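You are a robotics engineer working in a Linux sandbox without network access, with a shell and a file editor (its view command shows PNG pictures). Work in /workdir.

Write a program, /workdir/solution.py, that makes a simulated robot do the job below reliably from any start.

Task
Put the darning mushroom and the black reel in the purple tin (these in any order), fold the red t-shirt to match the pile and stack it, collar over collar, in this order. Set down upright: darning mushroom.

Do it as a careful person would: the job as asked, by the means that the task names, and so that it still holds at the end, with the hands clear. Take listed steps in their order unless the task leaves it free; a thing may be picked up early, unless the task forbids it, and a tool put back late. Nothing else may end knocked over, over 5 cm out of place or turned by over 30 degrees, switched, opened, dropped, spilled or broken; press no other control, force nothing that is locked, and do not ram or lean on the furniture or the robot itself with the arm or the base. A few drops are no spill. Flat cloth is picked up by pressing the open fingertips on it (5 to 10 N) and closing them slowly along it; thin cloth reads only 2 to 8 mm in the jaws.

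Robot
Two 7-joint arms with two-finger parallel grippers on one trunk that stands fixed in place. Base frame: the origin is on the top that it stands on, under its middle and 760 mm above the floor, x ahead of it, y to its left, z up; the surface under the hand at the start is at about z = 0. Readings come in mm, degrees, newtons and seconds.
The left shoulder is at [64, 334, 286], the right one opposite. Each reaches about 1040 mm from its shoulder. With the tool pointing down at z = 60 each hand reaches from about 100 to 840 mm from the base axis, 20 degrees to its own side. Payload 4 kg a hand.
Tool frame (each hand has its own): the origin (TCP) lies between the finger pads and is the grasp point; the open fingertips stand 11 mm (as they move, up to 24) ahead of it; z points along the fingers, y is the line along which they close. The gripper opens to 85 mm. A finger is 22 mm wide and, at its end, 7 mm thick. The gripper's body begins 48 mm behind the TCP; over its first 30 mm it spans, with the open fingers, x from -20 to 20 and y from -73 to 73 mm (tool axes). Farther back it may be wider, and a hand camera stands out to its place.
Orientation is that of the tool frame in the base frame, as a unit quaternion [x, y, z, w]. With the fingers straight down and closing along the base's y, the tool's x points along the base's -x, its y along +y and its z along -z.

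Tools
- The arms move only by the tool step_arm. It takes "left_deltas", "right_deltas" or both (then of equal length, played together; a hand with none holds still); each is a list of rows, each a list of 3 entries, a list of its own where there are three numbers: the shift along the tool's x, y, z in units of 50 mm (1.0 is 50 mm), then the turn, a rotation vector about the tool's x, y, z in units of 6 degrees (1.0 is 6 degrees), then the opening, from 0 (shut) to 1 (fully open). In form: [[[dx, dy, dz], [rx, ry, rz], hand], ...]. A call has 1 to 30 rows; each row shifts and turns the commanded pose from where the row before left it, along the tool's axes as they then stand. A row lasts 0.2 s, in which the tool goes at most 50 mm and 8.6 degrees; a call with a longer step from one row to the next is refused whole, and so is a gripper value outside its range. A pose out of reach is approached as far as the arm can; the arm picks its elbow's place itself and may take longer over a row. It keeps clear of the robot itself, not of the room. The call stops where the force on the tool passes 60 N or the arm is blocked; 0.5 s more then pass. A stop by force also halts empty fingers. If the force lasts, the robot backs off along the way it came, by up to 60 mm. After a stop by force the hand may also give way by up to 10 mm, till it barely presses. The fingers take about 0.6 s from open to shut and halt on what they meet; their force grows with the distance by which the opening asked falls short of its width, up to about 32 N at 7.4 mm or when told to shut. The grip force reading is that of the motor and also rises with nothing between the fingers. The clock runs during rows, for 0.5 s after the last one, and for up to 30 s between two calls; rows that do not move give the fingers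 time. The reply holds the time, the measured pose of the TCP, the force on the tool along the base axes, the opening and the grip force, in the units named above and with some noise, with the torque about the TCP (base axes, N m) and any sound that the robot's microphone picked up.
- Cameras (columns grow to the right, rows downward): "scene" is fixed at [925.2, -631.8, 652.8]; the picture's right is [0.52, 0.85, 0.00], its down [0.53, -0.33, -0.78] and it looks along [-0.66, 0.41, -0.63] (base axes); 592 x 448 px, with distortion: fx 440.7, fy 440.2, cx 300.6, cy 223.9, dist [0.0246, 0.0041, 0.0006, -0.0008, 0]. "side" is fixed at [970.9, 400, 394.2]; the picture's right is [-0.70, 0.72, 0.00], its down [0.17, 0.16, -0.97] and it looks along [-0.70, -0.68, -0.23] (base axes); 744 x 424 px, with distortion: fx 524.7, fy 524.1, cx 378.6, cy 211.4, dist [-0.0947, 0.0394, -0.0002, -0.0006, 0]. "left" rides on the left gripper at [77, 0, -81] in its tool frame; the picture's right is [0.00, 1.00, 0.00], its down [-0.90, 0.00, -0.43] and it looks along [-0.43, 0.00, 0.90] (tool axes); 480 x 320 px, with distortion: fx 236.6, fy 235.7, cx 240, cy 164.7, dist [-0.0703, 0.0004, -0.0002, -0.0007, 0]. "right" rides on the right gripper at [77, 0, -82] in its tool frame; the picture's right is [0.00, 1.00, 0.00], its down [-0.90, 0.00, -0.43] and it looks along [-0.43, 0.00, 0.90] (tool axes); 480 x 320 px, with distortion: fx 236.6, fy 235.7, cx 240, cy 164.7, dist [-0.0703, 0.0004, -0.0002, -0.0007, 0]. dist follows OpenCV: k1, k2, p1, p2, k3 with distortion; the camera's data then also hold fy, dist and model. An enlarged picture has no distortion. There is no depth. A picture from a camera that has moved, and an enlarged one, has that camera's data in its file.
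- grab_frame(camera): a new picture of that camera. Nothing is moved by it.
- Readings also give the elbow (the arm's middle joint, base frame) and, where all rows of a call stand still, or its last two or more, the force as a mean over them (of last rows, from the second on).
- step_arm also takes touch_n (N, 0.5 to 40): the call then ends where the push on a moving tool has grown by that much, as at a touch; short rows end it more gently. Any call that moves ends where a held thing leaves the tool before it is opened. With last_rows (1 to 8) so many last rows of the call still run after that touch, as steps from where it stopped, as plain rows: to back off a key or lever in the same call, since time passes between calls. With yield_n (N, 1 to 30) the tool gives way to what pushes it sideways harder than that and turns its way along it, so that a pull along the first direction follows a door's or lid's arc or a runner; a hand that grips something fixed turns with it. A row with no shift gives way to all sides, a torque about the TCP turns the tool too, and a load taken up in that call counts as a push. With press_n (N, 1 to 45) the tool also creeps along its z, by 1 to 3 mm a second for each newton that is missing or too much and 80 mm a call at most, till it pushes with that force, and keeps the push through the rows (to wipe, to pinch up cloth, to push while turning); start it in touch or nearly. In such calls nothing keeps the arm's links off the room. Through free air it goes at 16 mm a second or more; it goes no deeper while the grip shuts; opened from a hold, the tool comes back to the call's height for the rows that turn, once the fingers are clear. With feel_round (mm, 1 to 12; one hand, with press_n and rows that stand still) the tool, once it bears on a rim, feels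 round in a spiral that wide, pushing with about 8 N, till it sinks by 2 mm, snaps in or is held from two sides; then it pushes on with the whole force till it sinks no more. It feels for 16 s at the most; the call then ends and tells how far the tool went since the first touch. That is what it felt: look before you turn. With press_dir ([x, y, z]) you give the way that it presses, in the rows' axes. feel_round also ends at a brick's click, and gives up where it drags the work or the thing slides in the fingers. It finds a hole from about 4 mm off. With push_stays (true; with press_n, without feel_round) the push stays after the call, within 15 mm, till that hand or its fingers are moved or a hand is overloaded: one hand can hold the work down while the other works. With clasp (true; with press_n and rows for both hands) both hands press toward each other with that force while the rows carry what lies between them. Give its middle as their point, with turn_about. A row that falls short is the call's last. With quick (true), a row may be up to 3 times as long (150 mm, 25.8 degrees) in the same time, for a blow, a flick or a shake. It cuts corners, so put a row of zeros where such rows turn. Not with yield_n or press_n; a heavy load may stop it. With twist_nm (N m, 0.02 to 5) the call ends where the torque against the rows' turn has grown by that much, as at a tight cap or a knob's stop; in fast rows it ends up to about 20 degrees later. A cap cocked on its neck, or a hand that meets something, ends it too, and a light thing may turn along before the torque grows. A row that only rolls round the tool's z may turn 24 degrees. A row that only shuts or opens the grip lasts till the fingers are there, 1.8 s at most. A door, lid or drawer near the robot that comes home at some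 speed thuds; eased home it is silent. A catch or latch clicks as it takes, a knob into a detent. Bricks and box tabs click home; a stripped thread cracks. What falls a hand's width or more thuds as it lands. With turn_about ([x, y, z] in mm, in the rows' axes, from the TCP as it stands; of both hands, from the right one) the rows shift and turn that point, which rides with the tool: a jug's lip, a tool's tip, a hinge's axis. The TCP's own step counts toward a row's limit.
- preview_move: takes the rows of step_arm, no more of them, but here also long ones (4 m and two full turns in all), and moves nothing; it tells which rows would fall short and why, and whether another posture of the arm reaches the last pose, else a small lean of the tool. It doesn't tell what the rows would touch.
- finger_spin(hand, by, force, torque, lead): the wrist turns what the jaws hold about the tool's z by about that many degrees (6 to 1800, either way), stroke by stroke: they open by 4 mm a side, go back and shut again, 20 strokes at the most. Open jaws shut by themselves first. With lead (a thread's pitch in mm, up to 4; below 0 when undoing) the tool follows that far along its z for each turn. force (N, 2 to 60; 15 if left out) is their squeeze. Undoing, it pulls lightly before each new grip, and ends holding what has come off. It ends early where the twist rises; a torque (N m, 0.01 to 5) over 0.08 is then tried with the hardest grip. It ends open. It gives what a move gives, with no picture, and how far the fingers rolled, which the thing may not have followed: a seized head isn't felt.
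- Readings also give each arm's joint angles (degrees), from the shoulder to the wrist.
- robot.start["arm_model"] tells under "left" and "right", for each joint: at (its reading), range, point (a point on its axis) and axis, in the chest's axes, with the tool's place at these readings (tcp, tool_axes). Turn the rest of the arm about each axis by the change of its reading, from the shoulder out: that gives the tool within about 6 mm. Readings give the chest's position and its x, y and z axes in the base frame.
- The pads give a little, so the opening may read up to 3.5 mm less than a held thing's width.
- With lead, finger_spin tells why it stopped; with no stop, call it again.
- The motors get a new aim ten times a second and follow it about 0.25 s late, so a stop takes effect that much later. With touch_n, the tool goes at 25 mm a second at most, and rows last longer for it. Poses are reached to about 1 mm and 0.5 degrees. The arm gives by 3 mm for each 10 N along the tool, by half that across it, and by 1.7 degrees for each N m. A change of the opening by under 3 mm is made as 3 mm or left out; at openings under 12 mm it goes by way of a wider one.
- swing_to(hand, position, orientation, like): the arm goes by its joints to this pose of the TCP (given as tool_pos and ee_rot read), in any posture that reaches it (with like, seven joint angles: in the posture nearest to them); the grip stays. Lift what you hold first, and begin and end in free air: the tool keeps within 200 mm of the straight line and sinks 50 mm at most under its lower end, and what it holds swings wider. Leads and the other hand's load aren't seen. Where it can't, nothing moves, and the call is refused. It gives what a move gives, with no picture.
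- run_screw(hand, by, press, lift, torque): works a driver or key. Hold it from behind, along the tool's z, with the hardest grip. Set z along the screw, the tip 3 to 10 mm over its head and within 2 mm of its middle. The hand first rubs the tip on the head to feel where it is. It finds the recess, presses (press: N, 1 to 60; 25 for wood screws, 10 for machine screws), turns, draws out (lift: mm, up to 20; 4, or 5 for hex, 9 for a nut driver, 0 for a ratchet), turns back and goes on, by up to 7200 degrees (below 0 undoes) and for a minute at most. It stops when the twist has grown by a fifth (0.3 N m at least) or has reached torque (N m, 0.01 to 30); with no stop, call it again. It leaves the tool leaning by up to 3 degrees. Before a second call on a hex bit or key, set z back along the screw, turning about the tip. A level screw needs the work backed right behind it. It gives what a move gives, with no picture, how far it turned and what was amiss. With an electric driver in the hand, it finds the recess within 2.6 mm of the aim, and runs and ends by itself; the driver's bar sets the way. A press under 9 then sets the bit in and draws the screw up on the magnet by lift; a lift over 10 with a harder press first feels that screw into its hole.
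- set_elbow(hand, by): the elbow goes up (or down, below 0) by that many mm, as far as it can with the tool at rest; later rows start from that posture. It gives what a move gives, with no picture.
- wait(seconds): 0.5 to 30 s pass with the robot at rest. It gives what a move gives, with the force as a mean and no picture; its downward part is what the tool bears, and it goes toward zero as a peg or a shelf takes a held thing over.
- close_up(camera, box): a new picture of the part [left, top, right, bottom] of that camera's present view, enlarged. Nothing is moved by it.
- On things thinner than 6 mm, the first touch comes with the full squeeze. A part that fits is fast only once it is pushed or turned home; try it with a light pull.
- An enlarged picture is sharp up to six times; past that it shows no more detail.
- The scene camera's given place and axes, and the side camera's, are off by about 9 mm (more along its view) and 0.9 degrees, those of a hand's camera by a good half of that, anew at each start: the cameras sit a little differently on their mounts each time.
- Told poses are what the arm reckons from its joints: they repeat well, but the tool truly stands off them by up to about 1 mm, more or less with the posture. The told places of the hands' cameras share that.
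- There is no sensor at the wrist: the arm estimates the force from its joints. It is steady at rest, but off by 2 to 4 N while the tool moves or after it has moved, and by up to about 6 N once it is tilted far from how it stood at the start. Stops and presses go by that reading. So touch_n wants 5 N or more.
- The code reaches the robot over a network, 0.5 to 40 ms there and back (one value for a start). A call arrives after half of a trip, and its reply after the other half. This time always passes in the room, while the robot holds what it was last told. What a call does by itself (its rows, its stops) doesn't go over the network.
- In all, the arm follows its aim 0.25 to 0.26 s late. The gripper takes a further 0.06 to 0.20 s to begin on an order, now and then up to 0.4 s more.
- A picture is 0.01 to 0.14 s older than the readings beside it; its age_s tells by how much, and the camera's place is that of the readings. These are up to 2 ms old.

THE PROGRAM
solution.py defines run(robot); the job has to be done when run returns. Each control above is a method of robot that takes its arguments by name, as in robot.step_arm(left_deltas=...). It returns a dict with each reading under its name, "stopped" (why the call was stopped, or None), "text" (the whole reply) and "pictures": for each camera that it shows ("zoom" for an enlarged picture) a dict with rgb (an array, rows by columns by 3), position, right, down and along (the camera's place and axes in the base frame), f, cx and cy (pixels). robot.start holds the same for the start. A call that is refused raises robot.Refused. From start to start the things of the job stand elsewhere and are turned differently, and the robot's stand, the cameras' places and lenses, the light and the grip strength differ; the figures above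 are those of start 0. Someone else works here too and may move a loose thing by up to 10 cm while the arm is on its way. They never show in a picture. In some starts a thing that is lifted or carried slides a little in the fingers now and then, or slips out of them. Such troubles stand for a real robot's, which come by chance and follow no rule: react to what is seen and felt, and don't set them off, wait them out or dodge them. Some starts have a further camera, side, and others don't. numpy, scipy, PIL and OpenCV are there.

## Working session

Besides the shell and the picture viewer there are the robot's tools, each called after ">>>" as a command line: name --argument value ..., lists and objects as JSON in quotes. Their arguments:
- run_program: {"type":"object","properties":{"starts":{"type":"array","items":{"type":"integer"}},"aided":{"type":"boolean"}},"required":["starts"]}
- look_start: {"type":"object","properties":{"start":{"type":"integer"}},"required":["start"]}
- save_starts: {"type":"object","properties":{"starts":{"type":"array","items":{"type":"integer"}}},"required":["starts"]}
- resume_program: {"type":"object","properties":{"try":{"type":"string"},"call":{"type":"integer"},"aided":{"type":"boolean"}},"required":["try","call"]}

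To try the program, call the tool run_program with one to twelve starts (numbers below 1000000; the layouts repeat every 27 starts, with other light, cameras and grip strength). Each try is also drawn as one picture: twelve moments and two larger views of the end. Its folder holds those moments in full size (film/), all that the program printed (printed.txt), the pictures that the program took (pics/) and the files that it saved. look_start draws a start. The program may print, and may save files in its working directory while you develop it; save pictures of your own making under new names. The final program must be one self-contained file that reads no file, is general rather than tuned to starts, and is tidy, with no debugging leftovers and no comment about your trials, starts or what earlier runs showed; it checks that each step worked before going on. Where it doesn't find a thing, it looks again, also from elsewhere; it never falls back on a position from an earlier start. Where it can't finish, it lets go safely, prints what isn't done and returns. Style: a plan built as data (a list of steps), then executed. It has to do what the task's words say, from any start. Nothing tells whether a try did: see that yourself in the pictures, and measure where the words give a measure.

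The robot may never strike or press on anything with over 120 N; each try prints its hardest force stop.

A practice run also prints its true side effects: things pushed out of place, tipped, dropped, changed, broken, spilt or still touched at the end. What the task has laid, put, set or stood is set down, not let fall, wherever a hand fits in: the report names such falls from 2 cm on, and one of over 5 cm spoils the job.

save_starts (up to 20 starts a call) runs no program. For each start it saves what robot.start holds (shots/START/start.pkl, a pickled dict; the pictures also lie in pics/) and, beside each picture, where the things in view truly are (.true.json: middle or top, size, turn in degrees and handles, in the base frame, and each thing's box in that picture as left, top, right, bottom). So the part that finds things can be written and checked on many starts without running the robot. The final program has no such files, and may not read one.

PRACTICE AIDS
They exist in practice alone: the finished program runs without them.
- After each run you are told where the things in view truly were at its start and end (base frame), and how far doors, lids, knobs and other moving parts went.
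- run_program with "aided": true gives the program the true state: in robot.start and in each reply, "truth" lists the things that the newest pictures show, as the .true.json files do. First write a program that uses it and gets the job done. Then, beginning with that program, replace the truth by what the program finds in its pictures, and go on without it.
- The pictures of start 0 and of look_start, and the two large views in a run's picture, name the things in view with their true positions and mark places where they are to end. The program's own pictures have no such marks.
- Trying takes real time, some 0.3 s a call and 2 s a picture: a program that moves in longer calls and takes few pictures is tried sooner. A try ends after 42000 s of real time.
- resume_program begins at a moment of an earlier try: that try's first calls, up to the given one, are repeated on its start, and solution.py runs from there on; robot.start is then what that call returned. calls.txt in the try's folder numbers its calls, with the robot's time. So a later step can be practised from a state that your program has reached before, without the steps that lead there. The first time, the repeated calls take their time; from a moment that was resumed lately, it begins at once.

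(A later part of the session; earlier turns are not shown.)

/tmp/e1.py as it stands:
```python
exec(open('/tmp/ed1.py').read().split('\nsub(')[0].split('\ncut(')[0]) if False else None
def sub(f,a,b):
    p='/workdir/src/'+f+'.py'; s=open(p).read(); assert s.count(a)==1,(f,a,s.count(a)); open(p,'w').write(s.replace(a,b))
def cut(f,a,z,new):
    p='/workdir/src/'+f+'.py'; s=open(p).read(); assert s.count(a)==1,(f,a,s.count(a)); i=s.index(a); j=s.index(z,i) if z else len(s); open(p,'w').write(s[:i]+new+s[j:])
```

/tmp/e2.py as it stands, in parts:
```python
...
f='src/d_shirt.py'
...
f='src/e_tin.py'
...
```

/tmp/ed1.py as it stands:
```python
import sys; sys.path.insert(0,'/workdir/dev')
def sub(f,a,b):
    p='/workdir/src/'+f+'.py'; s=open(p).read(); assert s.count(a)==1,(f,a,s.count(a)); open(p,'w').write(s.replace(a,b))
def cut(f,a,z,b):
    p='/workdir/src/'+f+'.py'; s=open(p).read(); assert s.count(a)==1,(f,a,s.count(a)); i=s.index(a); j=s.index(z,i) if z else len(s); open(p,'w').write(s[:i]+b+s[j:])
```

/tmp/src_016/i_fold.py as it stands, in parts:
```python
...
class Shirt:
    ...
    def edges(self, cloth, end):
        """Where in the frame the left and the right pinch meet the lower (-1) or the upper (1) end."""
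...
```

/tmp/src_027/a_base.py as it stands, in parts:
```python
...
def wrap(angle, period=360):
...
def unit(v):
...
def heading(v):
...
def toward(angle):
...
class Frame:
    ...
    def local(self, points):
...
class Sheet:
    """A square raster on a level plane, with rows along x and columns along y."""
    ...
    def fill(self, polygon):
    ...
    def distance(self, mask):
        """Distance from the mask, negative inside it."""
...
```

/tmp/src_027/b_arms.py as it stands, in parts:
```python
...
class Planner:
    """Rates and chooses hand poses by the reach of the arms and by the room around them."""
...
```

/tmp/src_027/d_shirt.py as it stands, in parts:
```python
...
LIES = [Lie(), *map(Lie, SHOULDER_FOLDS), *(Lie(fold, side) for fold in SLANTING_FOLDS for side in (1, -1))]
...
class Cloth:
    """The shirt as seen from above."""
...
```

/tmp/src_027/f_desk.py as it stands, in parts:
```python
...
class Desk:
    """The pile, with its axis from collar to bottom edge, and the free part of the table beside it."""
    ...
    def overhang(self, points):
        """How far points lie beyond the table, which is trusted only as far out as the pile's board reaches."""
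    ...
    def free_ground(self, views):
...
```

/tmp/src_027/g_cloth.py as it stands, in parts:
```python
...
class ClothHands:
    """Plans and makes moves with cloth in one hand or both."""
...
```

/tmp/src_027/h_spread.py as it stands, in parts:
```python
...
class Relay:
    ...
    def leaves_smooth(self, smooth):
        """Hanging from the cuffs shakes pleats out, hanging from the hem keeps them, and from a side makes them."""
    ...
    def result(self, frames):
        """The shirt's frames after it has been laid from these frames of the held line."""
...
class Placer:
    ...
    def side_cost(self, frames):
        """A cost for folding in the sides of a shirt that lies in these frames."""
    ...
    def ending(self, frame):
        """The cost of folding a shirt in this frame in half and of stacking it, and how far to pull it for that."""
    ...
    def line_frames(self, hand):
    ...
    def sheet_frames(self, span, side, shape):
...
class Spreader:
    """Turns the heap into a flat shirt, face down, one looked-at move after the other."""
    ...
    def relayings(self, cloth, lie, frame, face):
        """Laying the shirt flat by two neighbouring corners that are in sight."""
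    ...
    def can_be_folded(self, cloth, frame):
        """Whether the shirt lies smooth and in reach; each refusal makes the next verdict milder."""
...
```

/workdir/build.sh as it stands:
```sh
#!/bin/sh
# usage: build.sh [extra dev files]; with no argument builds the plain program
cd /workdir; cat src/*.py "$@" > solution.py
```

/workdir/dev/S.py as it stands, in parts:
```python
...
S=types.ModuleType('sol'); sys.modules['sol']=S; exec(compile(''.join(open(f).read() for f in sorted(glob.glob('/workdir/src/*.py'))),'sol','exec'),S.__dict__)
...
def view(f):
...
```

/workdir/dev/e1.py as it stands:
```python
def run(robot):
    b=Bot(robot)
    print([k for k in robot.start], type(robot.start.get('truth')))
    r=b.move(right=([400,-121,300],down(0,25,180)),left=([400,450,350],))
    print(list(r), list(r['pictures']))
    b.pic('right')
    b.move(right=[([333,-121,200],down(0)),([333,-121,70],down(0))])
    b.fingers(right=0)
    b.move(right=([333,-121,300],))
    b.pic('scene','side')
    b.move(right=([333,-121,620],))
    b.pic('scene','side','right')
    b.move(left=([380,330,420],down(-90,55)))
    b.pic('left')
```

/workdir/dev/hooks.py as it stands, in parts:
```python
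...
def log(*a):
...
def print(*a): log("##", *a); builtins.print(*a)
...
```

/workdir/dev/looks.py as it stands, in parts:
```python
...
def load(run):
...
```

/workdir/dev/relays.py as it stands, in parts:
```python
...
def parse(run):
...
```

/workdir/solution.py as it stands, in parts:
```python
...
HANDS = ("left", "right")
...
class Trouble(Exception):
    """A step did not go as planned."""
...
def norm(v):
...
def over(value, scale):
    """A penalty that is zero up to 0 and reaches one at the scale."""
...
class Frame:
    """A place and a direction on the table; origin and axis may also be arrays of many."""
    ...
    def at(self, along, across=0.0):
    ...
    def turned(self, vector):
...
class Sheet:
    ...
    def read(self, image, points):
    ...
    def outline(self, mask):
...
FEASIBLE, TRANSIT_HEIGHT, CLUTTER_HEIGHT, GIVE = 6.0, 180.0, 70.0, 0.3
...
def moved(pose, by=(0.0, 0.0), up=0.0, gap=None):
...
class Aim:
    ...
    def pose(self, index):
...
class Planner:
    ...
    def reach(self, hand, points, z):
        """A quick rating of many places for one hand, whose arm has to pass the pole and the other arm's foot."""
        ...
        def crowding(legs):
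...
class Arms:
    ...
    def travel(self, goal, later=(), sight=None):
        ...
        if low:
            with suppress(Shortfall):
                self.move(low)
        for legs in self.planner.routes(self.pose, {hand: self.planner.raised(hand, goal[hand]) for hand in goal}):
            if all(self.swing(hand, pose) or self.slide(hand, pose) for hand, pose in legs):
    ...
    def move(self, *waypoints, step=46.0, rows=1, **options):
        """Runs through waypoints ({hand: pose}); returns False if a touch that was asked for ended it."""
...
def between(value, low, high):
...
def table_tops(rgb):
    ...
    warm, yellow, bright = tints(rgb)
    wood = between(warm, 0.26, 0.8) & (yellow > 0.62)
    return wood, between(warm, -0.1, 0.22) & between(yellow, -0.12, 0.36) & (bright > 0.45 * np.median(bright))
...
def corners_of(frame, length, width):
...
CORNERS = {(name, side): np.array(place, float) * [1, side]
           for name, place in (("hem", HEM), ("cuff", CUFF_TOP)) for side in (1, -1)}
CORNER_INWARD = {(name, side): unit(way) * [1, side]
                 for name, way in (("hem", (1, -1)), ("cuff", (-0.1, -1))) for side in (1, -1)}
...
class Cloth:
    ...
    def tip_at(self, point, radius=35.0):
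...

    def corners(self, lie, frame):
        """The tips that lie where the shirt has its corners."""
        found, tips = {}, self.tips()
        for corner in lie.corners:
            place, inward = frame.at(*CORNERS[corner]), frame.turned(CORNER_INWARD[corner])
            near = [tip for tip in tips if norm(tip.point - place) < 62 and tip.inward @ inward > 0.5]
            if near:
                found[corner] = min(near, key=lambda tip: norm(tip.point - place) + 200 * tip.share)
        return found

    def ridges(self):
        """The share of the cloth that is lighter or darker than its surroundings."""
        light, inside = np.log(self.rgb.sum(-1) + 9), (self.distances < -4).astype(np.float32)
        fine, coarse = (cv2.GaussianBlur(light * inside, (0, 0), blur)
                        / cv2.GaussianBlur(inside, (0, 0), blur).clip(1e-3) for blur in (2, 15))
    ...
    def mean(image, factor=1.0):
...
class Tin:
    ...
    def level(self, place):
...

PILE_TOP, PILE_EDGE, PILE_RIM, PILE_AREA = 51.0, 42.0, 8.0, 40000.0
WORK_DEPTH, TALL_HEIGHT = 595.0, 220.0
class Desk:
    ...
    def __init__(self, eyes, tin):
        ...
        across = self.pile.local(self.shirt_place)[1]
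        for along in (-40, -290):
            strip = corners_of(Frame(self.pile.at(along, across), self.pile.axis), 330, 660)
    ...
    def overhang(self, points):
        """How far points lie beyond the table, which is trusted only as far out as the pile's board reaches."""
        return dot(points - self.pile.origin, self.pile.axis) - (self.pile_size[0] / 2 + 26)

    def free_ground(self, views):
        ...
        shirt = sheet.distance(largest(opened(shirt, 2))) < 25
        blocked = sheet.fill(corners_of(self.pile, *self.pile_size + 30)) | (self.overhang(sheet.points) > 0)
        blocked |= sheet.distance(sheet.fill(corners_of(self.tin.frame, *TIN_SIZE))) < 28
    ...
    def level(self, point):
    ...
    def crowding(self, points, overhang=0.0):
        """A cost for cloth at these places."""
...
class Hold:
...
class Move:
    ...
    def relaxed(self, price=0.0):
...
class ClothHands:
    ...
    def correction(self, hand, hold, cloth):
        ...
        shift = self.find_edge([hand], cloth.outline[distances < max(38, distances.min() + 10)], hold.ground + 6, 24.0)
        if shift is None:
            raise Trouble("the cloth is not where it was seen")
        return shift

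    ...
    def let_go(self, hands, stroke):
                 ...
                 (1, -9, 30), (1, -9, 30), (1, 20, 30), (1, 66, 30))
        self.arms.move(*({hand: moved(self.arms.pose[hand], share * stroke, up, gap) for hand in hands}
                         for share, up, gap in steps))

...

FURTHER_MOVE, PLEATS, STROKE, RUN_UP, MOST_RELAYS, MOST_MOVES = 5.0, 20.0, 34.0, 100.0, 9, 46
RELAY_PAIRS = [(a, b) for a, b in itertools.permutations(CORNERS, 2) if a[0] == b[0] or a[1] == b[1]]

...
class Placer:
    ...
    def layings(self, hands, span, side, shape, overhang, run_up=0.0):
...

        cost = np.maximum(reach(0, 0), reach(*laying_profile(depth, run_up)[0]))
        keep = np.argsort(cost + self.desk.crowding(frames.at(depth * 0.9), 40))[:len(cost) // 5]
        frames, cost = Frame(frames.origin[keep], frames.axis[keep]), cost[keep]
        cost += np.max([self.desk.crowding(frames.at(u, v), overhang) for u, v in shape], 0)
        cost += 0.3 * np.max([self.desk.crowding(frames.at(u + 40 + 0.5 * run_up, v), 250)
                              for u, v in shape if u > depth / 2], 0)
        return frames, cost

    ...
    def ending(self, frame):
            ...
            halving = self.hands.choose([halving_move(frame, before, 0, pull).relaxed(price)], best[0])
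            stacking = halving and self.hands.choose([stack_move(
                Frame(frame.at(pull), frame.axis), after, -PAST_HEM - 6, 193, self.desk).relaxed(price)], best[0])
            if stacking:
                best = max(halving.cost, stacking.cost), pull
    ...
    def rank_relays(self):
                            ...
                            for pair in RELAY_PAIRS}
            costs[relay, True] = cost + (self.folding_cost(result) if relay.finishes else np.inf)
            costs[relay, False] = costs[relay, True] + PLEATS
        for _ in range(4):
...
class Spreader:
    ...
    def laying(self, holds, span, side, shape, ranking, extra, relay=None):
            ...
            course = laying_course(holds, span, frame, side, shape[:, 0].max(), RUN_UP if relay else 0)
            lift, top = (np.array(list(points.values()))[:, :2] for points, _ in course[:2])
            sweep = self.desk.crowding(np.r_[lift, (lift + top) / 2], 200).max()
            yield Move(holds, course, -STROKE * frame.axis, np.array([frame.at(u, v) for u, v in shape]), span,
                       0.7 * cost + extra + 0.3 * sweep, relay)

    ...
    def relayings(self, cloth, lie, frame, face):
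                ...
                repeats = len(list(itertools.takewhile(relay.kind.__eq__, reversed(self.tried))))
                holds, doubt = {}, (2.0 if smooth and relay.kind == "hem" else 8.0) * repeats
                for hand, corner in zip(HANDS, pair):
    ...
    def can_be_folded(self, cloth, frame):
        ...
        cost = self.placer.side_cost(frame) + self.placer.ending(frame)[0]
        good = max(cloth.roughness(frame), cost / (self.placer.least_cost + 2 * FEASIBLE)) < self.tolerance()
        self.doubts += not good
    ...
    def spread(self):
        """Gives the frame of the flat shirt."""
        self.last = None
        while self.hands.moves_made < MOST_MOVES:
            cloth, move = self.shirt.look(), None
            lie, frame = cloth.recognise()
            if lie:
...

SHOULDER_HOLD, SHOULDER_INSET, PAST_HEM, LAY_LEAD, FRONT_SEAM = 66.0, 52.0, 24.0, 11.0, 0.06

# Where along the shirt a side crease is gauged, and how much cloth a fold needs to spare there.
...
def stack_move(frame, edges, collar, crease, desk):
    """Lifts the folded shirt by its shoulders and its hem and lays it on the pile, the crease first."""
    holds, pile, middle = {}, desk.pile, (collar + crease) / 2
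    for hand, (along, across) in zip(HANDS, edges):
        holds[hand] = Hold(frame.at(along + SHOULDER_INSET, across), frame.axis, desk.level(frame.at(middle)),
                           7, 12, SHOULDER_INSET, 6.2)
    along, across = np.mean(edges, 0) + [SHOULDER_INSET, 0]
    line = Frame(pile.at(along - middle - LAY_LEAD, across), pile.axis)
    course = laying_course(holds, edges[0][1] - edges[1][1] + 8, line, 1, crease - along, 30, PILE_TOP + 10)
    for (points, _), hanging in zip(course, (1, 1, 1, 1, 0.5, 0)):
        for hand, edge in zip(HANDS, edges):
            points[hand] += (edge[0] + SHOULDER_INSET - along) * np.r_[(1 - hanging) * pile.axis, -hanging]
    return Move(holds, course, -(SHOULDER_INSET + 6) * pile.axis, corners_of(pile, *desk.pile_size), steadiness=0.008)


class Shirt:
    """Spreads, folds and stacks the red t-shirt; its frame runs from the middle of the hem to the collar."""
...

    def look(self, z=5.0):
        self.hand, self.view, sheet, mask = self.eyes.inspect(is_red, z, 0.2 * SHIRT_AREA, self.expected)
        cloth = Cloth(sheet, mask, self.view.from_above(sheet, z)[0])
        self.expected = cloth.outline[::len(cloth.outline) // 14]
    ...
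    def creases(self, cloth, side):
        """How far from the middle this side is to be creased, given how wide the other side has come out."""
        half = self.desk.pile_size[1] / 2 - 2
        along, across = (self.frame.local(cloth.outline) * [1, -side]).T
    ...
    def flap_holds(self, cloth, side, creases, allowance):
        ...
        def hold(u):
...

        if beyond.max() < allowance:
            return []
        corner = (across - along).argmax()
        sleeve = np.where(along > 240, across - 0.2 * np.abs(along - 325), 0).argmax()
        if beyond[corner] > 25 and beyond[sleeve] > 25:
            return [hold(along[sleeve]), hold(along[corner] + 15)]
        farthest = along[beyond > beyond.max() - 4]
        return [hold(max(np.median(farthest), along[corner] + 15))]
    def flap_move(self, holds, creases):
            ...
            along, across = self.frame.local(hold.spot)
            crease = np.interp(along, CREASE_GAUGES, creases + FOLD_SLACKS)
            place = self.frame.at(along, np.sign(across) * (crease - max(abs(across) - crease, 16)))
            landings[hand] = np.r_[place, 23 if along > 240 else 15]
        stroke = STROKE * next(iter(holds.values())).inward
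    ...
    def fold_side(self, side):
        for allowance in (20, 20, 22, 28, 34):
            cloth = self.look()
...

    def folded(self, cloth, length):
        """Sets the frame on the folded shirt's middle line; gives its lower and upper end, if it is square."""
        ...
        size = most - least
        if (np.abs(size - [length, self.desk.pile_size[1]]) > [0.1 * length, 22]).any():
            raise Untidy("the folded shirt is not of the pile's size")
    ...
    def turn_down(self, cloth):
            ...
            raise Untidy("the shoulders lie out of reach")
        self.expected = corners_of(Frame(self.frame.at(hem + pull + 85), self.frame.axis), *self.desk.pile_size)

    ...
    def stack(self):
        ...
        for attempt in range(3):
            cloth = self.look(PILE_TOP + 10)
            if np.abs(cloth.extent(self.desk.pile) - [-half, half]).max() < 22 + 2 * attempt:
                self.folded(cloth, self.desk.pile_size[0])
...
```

```bash
cd /workdir; cat > /tmp/e30.py <<'EOF'
exec(open('/tmp/e1.py').read())
# ---- sight
sub('c_sight','wood = between(warm, 0.26, 0.8) & (yellow > 0.62)','wood = between(warm, 0.18, 0.8) & (yellow > 0.18)')
# ---- corners
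cut('d_shirt','    def corners(self, lie, frame):','    def ridges(self):','''    def corners(self, lie, frame):
        """The tips that lie where the shirt has its corners; for one that is turned in, the nearest edge."""
        found, tips = {}, self.tips()
        for corner in lie.corners:
            place, inward = frame.at(*CORNERS[corner]), frame.turned(CORNER_INWARD[corner])
            near = [tip for tip in tips if norm(tip.point - place) < 62 and tip.inward @ inward > 0.5]
            distances = norm(self.outline - place)
            if near:
                found[corner] = min(near, key=lambda tip: norm(tip.point - place) + 200 * tip.share)
            elif distances.min() < 80:
                found[corner] = self.tip_at(self.outline[distances.argmin()])
        return found

''')
# ---- desk
sub('f_desk','51.0, 42.0, 8.0, 40000.0','51.0, 42.0, 11.0, 40000.0')
sub('f_desk','for along in (-40, -290):','for along in (-40, -165, -290):')
sub('f_desk','(self.pile_size[0] / 2 + 26)','(self.pile_size[0] / 2 + 24)')
sub('f_desk','*self.pile_size + 30))','*self.pile_size + 27))')
# ---- cloth hands
sub('g_cloth','''        if shift is None:
            raise Trouble("the cloth is not where it was seen")''','''        if shift is None:
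            self.missed.append(hold.spot)
            raise Trouble("the cloth is not where it was seen")''')
sub('g_cloth','''        self.arms.move(*({hand: moved(self.arms.pose[hand], share * stroke, up, gap) for hand in hands}
                         for share, up, gap in steps))''','''        with suppress(Shortfall):
            self.arms.move(*({hand: moved(self.arms.pose[hand], share * stroke, up, gap) for hand in hands}
                             for share, up, gap in steps))''')
# ---- spreading
sub('h_spread','''        cost += 0.3 * np.max([self.desk.crowding(frames.at(u + 40 + 0.5 * run_up, v), 250)
                              for u, v in shape if u > depth / 2], 0)
        return frames, cost''','''        trailing = shape[shape[:, 0] > depth / 2, 1]
        swept = itertools.product(np.linspace(depth + 30, top[0], 4), np.linspace(trailing.min(), trailing.max(), 7))
        return frames, cost + np.max([self.desk.crowding(frames.at(u, v), 250) for u, v in swept], 0)''')
sub('h_spread','''        cost = np.maximum(reach(0, 0), reach(*laying_profile(depth, run_up)[0]))
''','''        top = laying_profile(depth, run_up)[0]
        cost = np.maximum(reach(0, 0), reach(*top))
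''')
sub('h_spread','''            stacking = halving and self.hands.choose([stack_move(
                Frame(frame.at(pull), frame.axis), after, -PAST_HEM - 6, 193, self.desk).relaxed(price)], best[0])
''','''            stack = stack_move(Frame(frame.at(pull), frame.axis), after, -PAST_HEM - 6, HALF_CREASE, self.desk)
            stacking = halving and self.hands.choose([stack.relaxed(price)], best[0])
''')
sub('h_spread','''            costs[relay, True] = cost + (self.folding_cost(result) if relay.finishes else np.inf)
''','''            folding = self.folding_cost(result) if relay.finishes else np.inf
            costs[relay, True] = cost + folding + over(folding - self.least_cost - FEASIBLE, 2.5)
''')
sub('h_spread','''            lift, top = (np.array(list(points.values()))[:, :2] for points, _ in course[:2])
            sweep = self.desk.crowding(np.r_[lift, (lift + top) / 2], 200).max()
            yield Move(holds, course, -STROKE * frame.axis, np.array([frame.at(u, v) for u, v in shape]), span,
                       0.7 * cost + extra + 0.3 * sweep, relay)''','''            lift, top = (np.array(list(points.values()))[[0, -1], :2] for points, _ in course[:2])
            sweep = self.desk.crowding(np.linspace(np.linspace(*lift, 5), np.linspace(*top, 5), 5)[:-1], 250).max()
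            yield Move(holds, course, -STROKE * frame.axis, np.array([frame.at(u, v) for u, v in shape]), span,
                       0.7 * cost + extra + min(0.7 * sweep, 2 * FEASIBLE), relay)''')
sub('h_spread','(2.0 if smooth and relay.kind == "hem" else 8.0) * repeats','(3.0 if smooth and relay.finishes else 8.0) * repeats')
sub('h_spread','cost / (self.placer.least_cost + 2 * FEASIBLE))','cost / (self.placer.least_cost + 1.4 * FEASIBLE))')
sub('h_spread','''        self.last = None
        while self.hands.moves_made < MOST_MOVES:''','''        self.last = None
        if self.hands.moves_made > LAST_FRESH_START:
            raise Trouble("too few moves are left to spread the shirt anew")
        while self.hands.moves_made < MOST_MOVES:''')
sub('h_spread','''FURTHER_MOVE, PLEATS, STROKE, RUN_UP, MOST_RELAYS, MOST_MOVES = 5.0, 20.0, 34.0, 100.0, 9, 46
''','''FURTHER_MOVE, PLEATS, STROKE, RUN_UP = 5.0, 20.0, 34.0, 100.0
MOST_RELAYS, LAST_FRESH_START, MOST_MOVES = 9, 36, 42
''')
# ---- folding
sub('i_fold','''SHOULDER_HOLD, SHOULDER_INSET, PAST_HEM, LAY_LEAD, FRONT_SEAM = 66.0, 52.0, 24.0, 11.0, 0.06
''','''SHOULDER_HOLD, SHOULDER_INSET, STACK_INSET, PAST_HEM, HALF_CREASE = 66.0, 52.0, 58.0, 8.0, 201.0
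LAY_LEAD, FRONT_SEAM, SLEEVE_ROOT, ONE_HAND_SLACK = 11.0, 0.06, 240.0, 9.0
''')
cut('i_fold','    holds, pile, middle = {}, desk.pile','class Shirt:','''    holds, pile, middle = {}, desk.pile, (collar + crease) / 2
    for hand, (along, across) in zip(HANDS, edges):
        holds[hand] = Hold(frame.at(along + STACK_INSET, across), frame.axis, desk.level(frame.at(middle)),
                           7, 12, STACK_INSET, 6.2)
    along, across = np.mean(edges, 0) + [STACK_INSET, 0]
    line = Frame(pile.at(along - middle - LAY_LEAD, across), pile.axis)
    course = laying_course(holds, edges[0][1] - edges[1][1] + 8, line, 1, crease - along, 30, PILE_TOP + 10)
    for (points, _), hanging in zip(course, (1, 1, 1, 1, 0.5, 0)):
        for hand, edge in zip(HANDS, edges):
            points[hand] += (edge[0] + STACK_INSET - along) * np.r_[(1 - hanging) * pile.axis, -hanging]
    return Move(holds, course, -(STACK_INSET + 6) * pile.axis, corners_of(pile, *desk.pile_size), steadiness=0.008)


''')
sub('i_fold','''    def look(self, z=5.0):
''','''    def look(self, z=5.0):
        z += self.desk.level(self.expected.mean(0))
''')
sub('i_fold','cloth = self.look(PILE_TOP + 10)','cloth = self.look(10)')
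sub('i_fold','half = self.desk.pile_size[1] / 2 - 2','half = self.desk.pile_size[1] / 2 - 5')
sub('i_fold','''        if beyond.max() < allowance:
            return []''','''        bulges = beyond - 12 * (along > SLEEVE_ROOT)
        if bulges.max() < allowance:
            return []''')
sub('i_fold','np.where(along > 240, across','np.where(along > SLEEVE_ROOT, across')
sub('i_fold','farthest = along[beyond > beyond.max() - 4]','farthest = along[bulges > bulges.max() - 4]')
sub('i_fold','creases + FOLD_SLACKS)\n','creases + FOLD_SLACKS) - ONE_HAND_SLACK * (len(holds) == 1)\n')
sub('i_fold','23 if along > 240 else 15','23 if along > SLEEVE_ROOT else 15')
sub('i_fold','(20, 20, 22, 28, 34)','(22, 22, 24, 30, 36)')
sub('i_fold','''> [0.1 * length, 22]).any():''','''> self.leeway() * np.array([length / 229, 1])).any():''')
sub('i_fold','''    def folded(self, cloth, length):''','''    def leeway(self):
        """How far an edge or a size may be off; more is put up with once it is too late to start anew."""
        return 24.0 if self.hands.moves_made <= LAST_FRESH_START else 40.0

    def folded(self, cloth, length):''')
sub('i_fold','hem + pull + 85','hem + pull + 95')
sub('i_fold','.max() < 22 + 2 * attempt:','.max() < (self.leeway() if attempt else 21):')
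EOF
python3 /tmp/e30.py && ./build.sh && python3 -c "import ast;ast.parse(open('solution.py').read())" && awk 'length>120{print FILENAME": "FNR}' src/*.py; cat dev/S.py | head -40; cat dev/t_place.py | head -30
```

```text
import sys,glob,types,pickle,os,numpy as np,cv2
from PIL import Image
S=types.ModuleType('sol'); sys.modules['sol']=S; exec(compile(''.join(open(f).read() for f in sorted(glob.glob('/workdir/src/*.py'))),'sol','exec'),S.__dict__)
_pl={}; WB=True; CAL=not os.environ.get('NOCAL'); OFF=pickle.load(open('/workdir/dev/offsets.pkl','rb'))
def view(f):
    p=pickle.load(open(f,'rb')); cam=f[:-4].split('_')[-1].lstrip('z'); st=int(f.split('start')[1].split('/')[0]); gp=f'/workdir/shots/{st}/start.pkl'
    v=S.View(p,p['gains'] if 'gains' in p else S.white_gains(pickle.load(open(gp,'rb'))['pictures'][cam]['rgb']) if os.path.exists(gp) and WB else 1.)
    if cam in S.HANDS and 'pose' in p and CAL: v.position+=S.axes_of(p['pose'][cam])@p.get('offset',OFF.get((st,cam),np.zeros(3)))
    v.T={}; v.p=p; v.name=f.split('start')[1].replace('.pkl','')
    for t in p.get('truth') or []:
        if 'centre' in t: v.T[t['name']]=t
    cam=f[:-4].split('_')[-1]; cam=cam[1:] if cam[0]=='z' else cam; v.cam=cam; v.zoom=f[:-4].split('_')[-1][0]=='z'
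    if 'pose' in p:
        i=int(f.split('start')[1].split('/')[0])%27
        if i not in _pl: _pl[i]=S.Planner(pickle.load(open(f'/workdir/shots/{i}/start.pkl','rb')))
        for h,pose in p['pose'].items():
            first=len(S.HAND_BALLS)*(h==cam); v.hide_balls(_pl[i].balls(h,pose)[first:],S.RADII[first:])
            if h==cam: v.hide_fingers(pose)
    return v
def show(ims,cols,gamma=.75):
    ims=list(ims)
    while len(ims)%cols: ims.append(ims[0]*0)
    im=np.vstack([np.hstack(ims[i:i+cols]) for i in range(0,len(ims),cols)]).clip(0,255); Image.fromarray((255*(im/255.)**gamma).astype('u1')).save('/workdir/view/a.png')
def label(im,t,y=12): im=np.ascontiguousarray(im); cv2.putText(im,t,(2,y),0,.38,(255,255,0),1); return im
# t_place.py START: placement costs on the real desk map of run 011 (pictures re-used)
import sys,os,types,time; sys.path.insert(0,'/workdir/dev')
from S import *
def setup(i,run='011'):
    st=pickle.load(open(f'/workdir/shots/{i}/start.pkl','rb')); pl=S.Planner(st); r=f'/workdir/runs/{run}_start{i}'
    N=pickle.load(open(r+'/desk.note','rb')); views=[view(f) for f in sorted(glob.glob(r+'/p00[0-6]_*.pkl')) if f.split('_')[-1][:-4] in S.HANDS and ('desk' in f or 'pile' in f)]
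    d=S.Desk.__new__(S.Desk); d.eyes=types.SimpleNamespace(planner=pl,arms=None); d.pile=S.Frame(*N['pile']); d.pile_size=N['size']
    t=[T['purple tin'] for T in (view(f).T for f in sorted(glob.glob(r+'/p0[01]*_things_*.pkl'))) if 'purple tin' in T][0]; d.tin=types.SimpleNamespace(frame=S.Frame(np.array(t['centre'][:2]),S.toward(t['yaw'])))
    d.sheet=S.Sheet(N['corner']+800,800,4.); free=d.free_ground(views); d.clearances=d.sheet.distance(~free&(d.overhang(d.sheet.points)<-10)); d.places=d.sheet.points[::6,::6][free[::6,::6]]
    pl.heights=d.heights; H=S.ClothHands(d.eyes); return d,H,views
if __name__=='__main__':
  ims=[]
  for i in map(int,sys.argv[1:]):
    d,H,views=setup(i); t=time.time(); P=S.Placer(d,H); print('start',i,'cpu',round(time.time()-t),'least',round(P.least_cost,1))
    a0=S.heading(d.pile.axis); I=lambda v:np.rint(v).astype(int).tolist(); D=lambda p:I(d.pile.local(p)+[404,280]); A=lambda v:I(S.wrap(S.heading(v)-a0))
    def parts(fr):
        c=lambda m:m and round(m.cost,1)
        return f"crowd {max(d.crowding(fr.at(u,s*v),-5) for s in(1,-1) for u,v in ((10,150),(325,225),(430,75))):.1f} side {P.side_cost(fr):.1f} hem {c(H.choose([S.hem_move(fr,(0,0),440)],99))} stack {c(H.choose([S.stack_move(fr,(433,433),212,440,d)],99))}"
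    for c,fr in sorted(P.samples,key=lambda s:s[0]+P.side_cost(s[1]))[:5]: print('  sample',D(fr.origin),A(fr.axis),parts(fr))
    u,w=np.meshgrid(np.arange(-450,250,1.5),np.arange(-800,200,1.5),indexing='ij'); G=d.pile.at(u[...,None],w[...,None])
    im=np.zeros(G.shape[:2]+(3,),'f4')
    for v in views[::-1]:
        px=v.project(np.dstack([G,np.zeros(u.shape)])).astype('f4'); ok=cv2.remap(1-v.hidden,px,None,cv2.INTER_NEAREST)>0; im[ok]=cv2.remap(v.rgb,px,None,cv2.INTER_LINEAR)[ok]
    im[np.abs(d.sheet.read(d.clearances,G))<2.5]=(0,255,0); im[np.abs(d.overhang(G))<1]=(0,255,255); im=np.ascontiguousarray(im.clip(0,255).astype('u1'))
    for k,r in enumerate(sorted(P.relays,key=lambda r:P.rankings[r][0][0])[:9]):
        c,fr=P.rankings[r][0]; res=r.result(fr); frames,cost=P.layings(S.HANDS,r.span,r.side,r.shape,-10); lay=cost[((frames.origin==fr.origin)&(frames.axis==fr.axis)).all(1)][0]
        holds={h:S.Hold(fr.at(150,r.side*r.span/2*w),fr.axis) for h,w in zip(S.HANDS,(1,-1))}
        mv=H.choose([S.Move(holds,S.laying_course(holds,r.span,fr,r.side,r.shape[:,0].max()),-34*fr.axis)],99)
        print(' '.join(f'{n[0]}{s:+d}' for n,s in r.pair),'f%+d'%r.face,'rank %.1f'%c,'laying %.1f'%lay,'crowd %.1f'%max(d.crowding(fr.at(u,v),-10) for u,v in r.shape),'real',mv and round(mv.cost),'shirt',D(res.origin),A(res.axis),'quick %.1f'%P.folding_cost(res),parts(res) if r.finishes and P.folding_cost(res)<25 else '')
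        if k<2: cv2.polylines(im,[np.rint((d.pile.local(np.array([res.at(*p) for p in S.PATTERN]))+[450,800])[:,::-1]/1.5).astype('i4')],True,[(255,255,0),(255,0,255)][k],1)
```

```bash
cd /workdir; cat > /tmp/e31.py <<'EOF'
exec(open('/tmp/e1.py').read())
sub('h_spread','''        if self.hands.moves_made > LAST_FRESH_START:
            raise Trouble("too few moves are left to spread the shirt anew")
''','')
sub('h_spread','9, 36, 42','9, 33, 42')
EOF
python3 /tmp/e31.py; python3 /tmp/t5.py 0 0
```

```text
1080 [0.23 0.26 0.32] [0.23 0.3  0.51]
1092 [0.32 0.35 0.4 ] [0.37 0.45 0.67]
```

View /workdir/view/a.png

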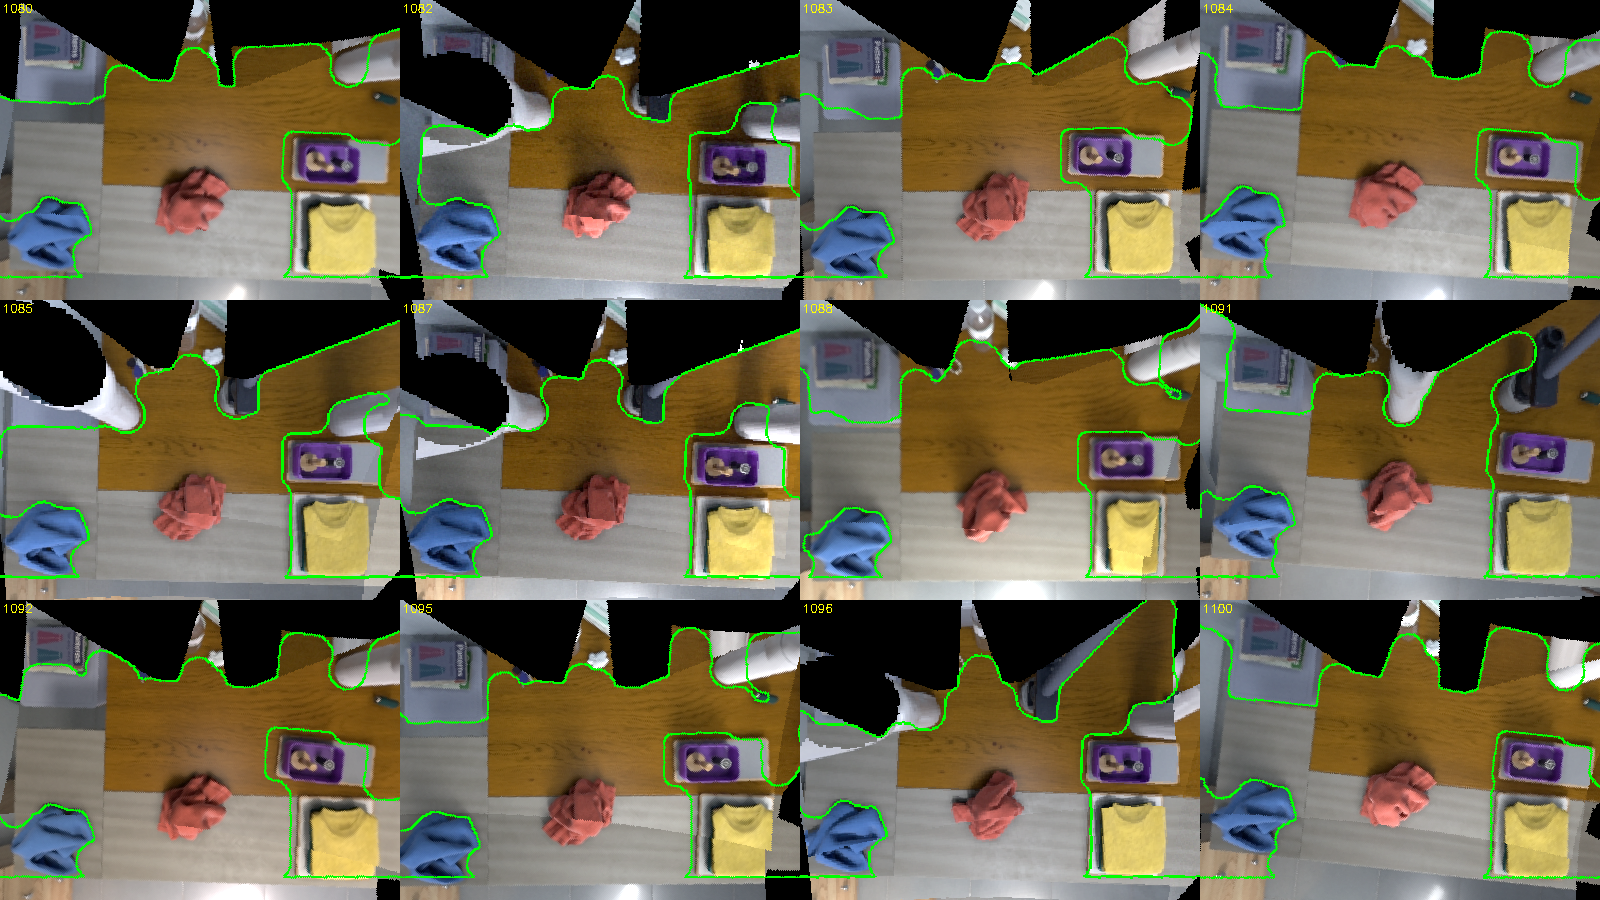

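```bash
cd /workdir; cat > dev/abstract.py <<'EOF'
# abstract.py START [N]: plays the relay choices on the desk map of run 027 with an ideal shirt and some noise
import sys,re,glob,pickle,time; sys.path.insert(0,'/workdir/dev')
from S import *
def desk(s):
    r=f'/workdir/runs/027_start{s}'; N=pickle.load(open(r+'/desk.note','rb')); sh=S.Sheet(N['corner']+800,800,4.); pile=S.Frame(*N['pile'])
    V=[view(f) for f in sorted(glob.glob(r+'/p0[0-3]*_pile_[lr]*.pkl'))[-1:]+sorted(glob.glob(r+'/p0[0-3]*_desk_[lr]*.pkl'))[-2:]]
    d=S.Desk.__new__(S.Desk); d.pile,d.pile_size,d.sheet=pile,N['size']+3,sh
    m=re.match(r'TIN \S+ (\[.*?\]) (-?\d+)',[l for l in open(r+'/log.txt') if l.startswith('TIN')][-1])
    d.tin=types.SimpleNamespace(frame=S.Frame(np.array(eval(m[1])[:2]),S.toward(int(m[2])))); pl=S.Planner(pickle.load(open(f'/workdir/shots/{s%27}/start.pkl','rb')))
    d.eyes=types.SimpleNamespace(planner=pl,arms=None); free=d.free_ground(V); d.clearances=sh.distance(~free&(d.overhang(sh.points)<-10)); d.places=sh.points[::6,::6][free[::6,::6]]; pl.heights=d.heights
    return d,S.ClothHands(d.eyes)
def cloth_at(fr,rough):
    sh=S.Sheet(fr.at(220),440,2.); c=S.Cloth(sh,sh.fill([fr.at(*p) for p in S.PATTERN]),None); c.roughness=lambda f:rough; return c
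if __name__=='__main__':
    s=int(sys.argv[1]); d,H=desk(s); t=time.time(); sp=S.Spreader(types.SimpleNamespace(desk=d,hands=H)); P=sp.placer
    a0=S.heading(d.pile.axis); I=lambda v:np.rint(v).astype(int).tolist(); D=lambda p:I(d.pile.local(p)+[404,280]); A=lambda v:I(S.wrap(S.heading(v)-a0)); N=lambda r:' '.join(f'{n[0]}{k:+d}' for n,k in r.pair)+' f%+d'%r.face
    print('start',s,'pile',I(a0),'cpu',round(time.time()-t),'least',round(P.least_cost,1))
    for sm in (True,False):
        for r in sorted(P.relays,key=lambda r:P.rankings[r,sm][0][0])[:4]:
            k,fr=P.rankings[r,sm][0]; res=r.result(fr); print('  smooth',sm,N(r),'rank %.1f'%k,'shirt',D(res.origin),A(res.axis),'fold %.1f'%P.folding_cost(res))
    for h in S.HANDS: print('  line',h,[(round(c,1),D(f.origin),A(f.axis)) for c,f in P.line_frames(h)])
    starts=[]
    for span,shape in ((470,S.LONG_SHAPE),(290,S.DEEP_SHAPE)):
        for side in (1,-1):
            R=P.sheet_frames(span,side,shape); print('  sheet',span,side,[(round(c,1),D(f.origin),A(f.axis)) for c,f in R])
    rng=np.random.default_rng(s)
    for n in range(int(sys.argv[2])):
        ang=a0+n*360/int(sys.argv[2])+rng.uniform(-15,15); mid=d.pile.at(300-404+rng.uniform(-30,30),-130-280+rng.uniform(-50,50)); fr=S.Frame(S.Frame(mid,S.toward(ang)).at(-220),S.toward(ang))
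        face,smooth=int(rng.choice([1,-1])),False; sp.tried,sp.doubts=[],0; out=f'{D(fr.origin)} {A(fr.axis)} f{face:+d}:'
        for k in range(7):
            c=cloth_at(fr,0.6 if smooth else 2.0)
            if face==1 and sp.can_be_folded(c,fr): out+=f' DONE in {k} cost {P.side_cost(fr)+P.ending(fr)[0]:.1f}'; break
            m=H.choose(list(sp.relayings(c,S.LIES[0],fr,face)),6*S.FEASIBLE)
            if not m: out+=' STUCK'; break
            r=m.relay; sp.tried.append(r.kind); ax=-S.unit(m.stroke); held=S.Frame(np.mean([p[:2] for p in m.course[-1][0].values()],0)+rng.normal(0,8,2),S.toward(S.heading(ax)+rng.normal(0,2.5)))
            fr,face,smooth=r.result(held),r.face,r.leaves_smooth(smooth); out+=f' > {N(r)} ({m.cost:.0f}) {D(fr.origin)} {A(fr.axis)}'
        print(out,flush=True)
EOF
(timeout 560 python3 dev/abstract.py 1082 6 > /tmp/ab1.txt 2>&1 &) ; timeout 560 python3 dev/abstract.py 1080 6 > /tmp/ab2.txt 2>&1; sleep 15; cat /tmp/ab1.txt /tmp/ab2.txt
```

```text
start 1082 pile 2 cpu 159 least 7.0
  smooth True h+1 h-1 f+1 rank 0.0 shirt [99, -177] 8 fold 12.1
  smooth True c+1 c-1 f-1 rank 5.3 shirt [501, -108] -172 fold 31.0
  smooth True h-1 c-1 f+1 rank 13.3 shirt [248, 134] -86 fold 21.0
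  smooth True c+1 h+1 f+1 rank 13.6 shirt [131, -266] 62 fold 16.1
  smooth False c+1 c-1 f-1 rank 0.0 shirt [501, -108] -172 fold 31.0
  smooth False h+1 h-1 f+1 rank 5.9 shirt [56, -47] -12 fold 23.1
  smooth False h-1 c-1 f+1 rank 8.1 shirt [248, 134] -86 fold 21.0
  smooth False c+1 h+1 f+1 rank 8.3 shirt [131, -266] 62 fold 16.1
  line left [(np.float64(0.4), [256, -420], 68), (np.float64(0.4), [279, -445], 88), (np.float64(0.6), [206, -466], 88)]
  line right [(np.float64(0.2), [177, -585], 78), (np.float64(0.2), [252, -516], 88), (np.float64(0.3), [180, -513], 88)]
  sheet 470 1 [(np.float64(0.2), [146, -199], 8), (np.float64(0.4), [149, -127], 8), (np.float64(1.0), [203, 15], -62)]
  sheet 470 -1 [(np.float64(2.9), [507, -166], 178), (np.float64(3.7), [437, -115], 168), (np.float64(4.6), [434, -187], 158)]
  sheet 290 1 [(np.float64(3.2), [55, -75], -12), (np.float64(5.1), [58, -3], -12), (np.float64(5.2), [99, -173], -2)]
  sheet 290 -1 [(np.float64(11.0), [282, -373], 88), (np.float64(20.5), [279, -445], 88), (np.float64(20.6), [401, -402], 118)]
[72, -165] 6 f+1: > c+1 c-1 f-1 (3) [484, -108] -171 > h+1 h-1 f+1 (4) [111, -1] -24 DONE in 2 cost 12.4
[227, -365] 74 f-1: > h+1 h-1 f+1 (31) [48, -40] -15 > c+1 c-1 f-1 (1) [505, -112] -172 > h+1 h-1 f+1 (4) [105, -6] -21 DONE in 3 cost 12.8
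[390, -281] 117 f-1: > h+1 h-1 f+1 (12) [52, -46] -12 > c+1 c-1 f-1 (3) [504, -108] -175 > h+1 h-1 f+1 (4) [102, 14] -20 DONE in 3 cost 13.4
[506, -200] 171 f-1: > c+1 c-1 f-1 (2) [492, -142] -177 > h+1 h-1 f+1 (4) [108, -3] -23 DONE in 2 cost 12.6
[334, 79] -105 f+1: > h+1 h-1 f+1 (12) [60, -47] -17 > c+1 c-1 f-1 (4) [508, -103] -172 > h+1 h-1 f+1 (4) [102, 1] -16 DONE in 3 cost 13.6
[140, 3] -48 f-1: > h-1 h+1 f-1 (20) [76, 12] -24 > c-1 c+1 f+1 (12) [497, -142] -176 > c-1 h-1 f-1 (14) [296, -400] 91 > h+1 h-1 f+1 (16) [69, -61] -9 > c+1 c-1 f-1 (5) [509, -121] -175 > h+1 h-1 f+1 (4) [111, 7] -23 DONE in 6 cost 12.6
start 1080 pile 48 cpu 177 least 5.0
  smooth True h+1 h-1 f+1 rank 0.0 shirt [5, 7] -18 fold 6.8
  smooth True c+1 c-1 f-1 rank 10.5 shirt [423, -90] -178 fold 30.2
  smooth True c+1 c-1 f+1 rank 11.3 shirt [113, -84] -28 fold 30.4
  smooth True c-1 c+1 f+1 rank 21.2 shirt [416, -33] -168 fold 30.1
  smooth False c+1 c-1 f-1 rank 0.0 shirt [423, -90] -178 fold 30.2
  smooth False c+1 c-1 f+1 rank 0.8 shirt [113, -84] -28 fold 30.4
  smooth False h+1 h-1 f+1 rank 9.0 shirt [-13, -9] -18 fold 7.4
  smooth False c-1 c+1 f+1 rank 10.7 shirt [416, -33] -168 fold 30.1
  line left [(np.float64(1.1), [-73, 39], 2), (np.float64(1.6), [-19, 87], -8), (np.float64(2.1), [-86, 124], -18)]
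  line right [(np.float64(0.4), [458, 134], -148), (np.float64(0.5), [-54, -302], 42), (np.float64(0.7), [63, -358], 52)]
  sheet 470 1 [(np.float64(3.1), [23, -102], -18), (np.float64(3.7), [107, -122], -8), (np.float64(5.6), [70, -189], 2)]
  sheet 470 -1 [(np.float64(3.3), [411, -170], 162), (np.float64(4.0), [480, -139], 172), (np.float64(4.0), [406, -272], 152)]
  sheet 290 1 [(np.float64(3.1), [26, -34], -18), (np.float64(3.9), [57, -103], -8), (np.float64(5.3), [4, -152], -8)]
  sheet 290 -1 [(np.float64(6.3), [480, -139], 172), (np.float64(9.9), [474, -275], 162), (np.float64(12.6), [443, -205], 172)]
[106, -171] 12 f+1: > h+1 h-1 f+1 (14) [36, -83] -11 > c+1 c-1 f-1 (7) [424, -108] -179 > h+1 h-1 f+1 (6) [-18, -75] -7 DONE in 3 cost 9.5
[146, -273] 46 f+1: STUCK
[346, -339] 106 f-1: > c+1 c-1 f-1 (3) [423, -119] 176 > h+1 h-1 f+1 (6) [-23, -81] -4 DONE in 2 cost 11.2
[504, -125] 170 f-1: > h+1 h-1 f+1 (15) [22, -70] -7 > h+1 h-1 f+1 (21) [-20, -16] -14 > c+1 c-1 f-1 (27) [424, -89] -176 > h+1 h-1 f+1 (6) [-29, -94] -5 DONE in 4 cost 12.9
[437, 15] -126 f+1: > h-1 c-1 f+1 (17) [100, 89] -73 > c+1 c-1 f-1 (24) [397, -166] -177 > h+1 h-1 f+1 (6) [-29, -70] -10 DONE in 3 cost 9.9
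[181, 62] -49 f+1: > h-1 c-1 f+1 (18) [93, 94] -69 > c+1 c-1 f-1 (10) [382, -162] -177 > h+1 h-1 f+1 (6) [-13, -73] -8 DONE in 3 cost 8.6
```

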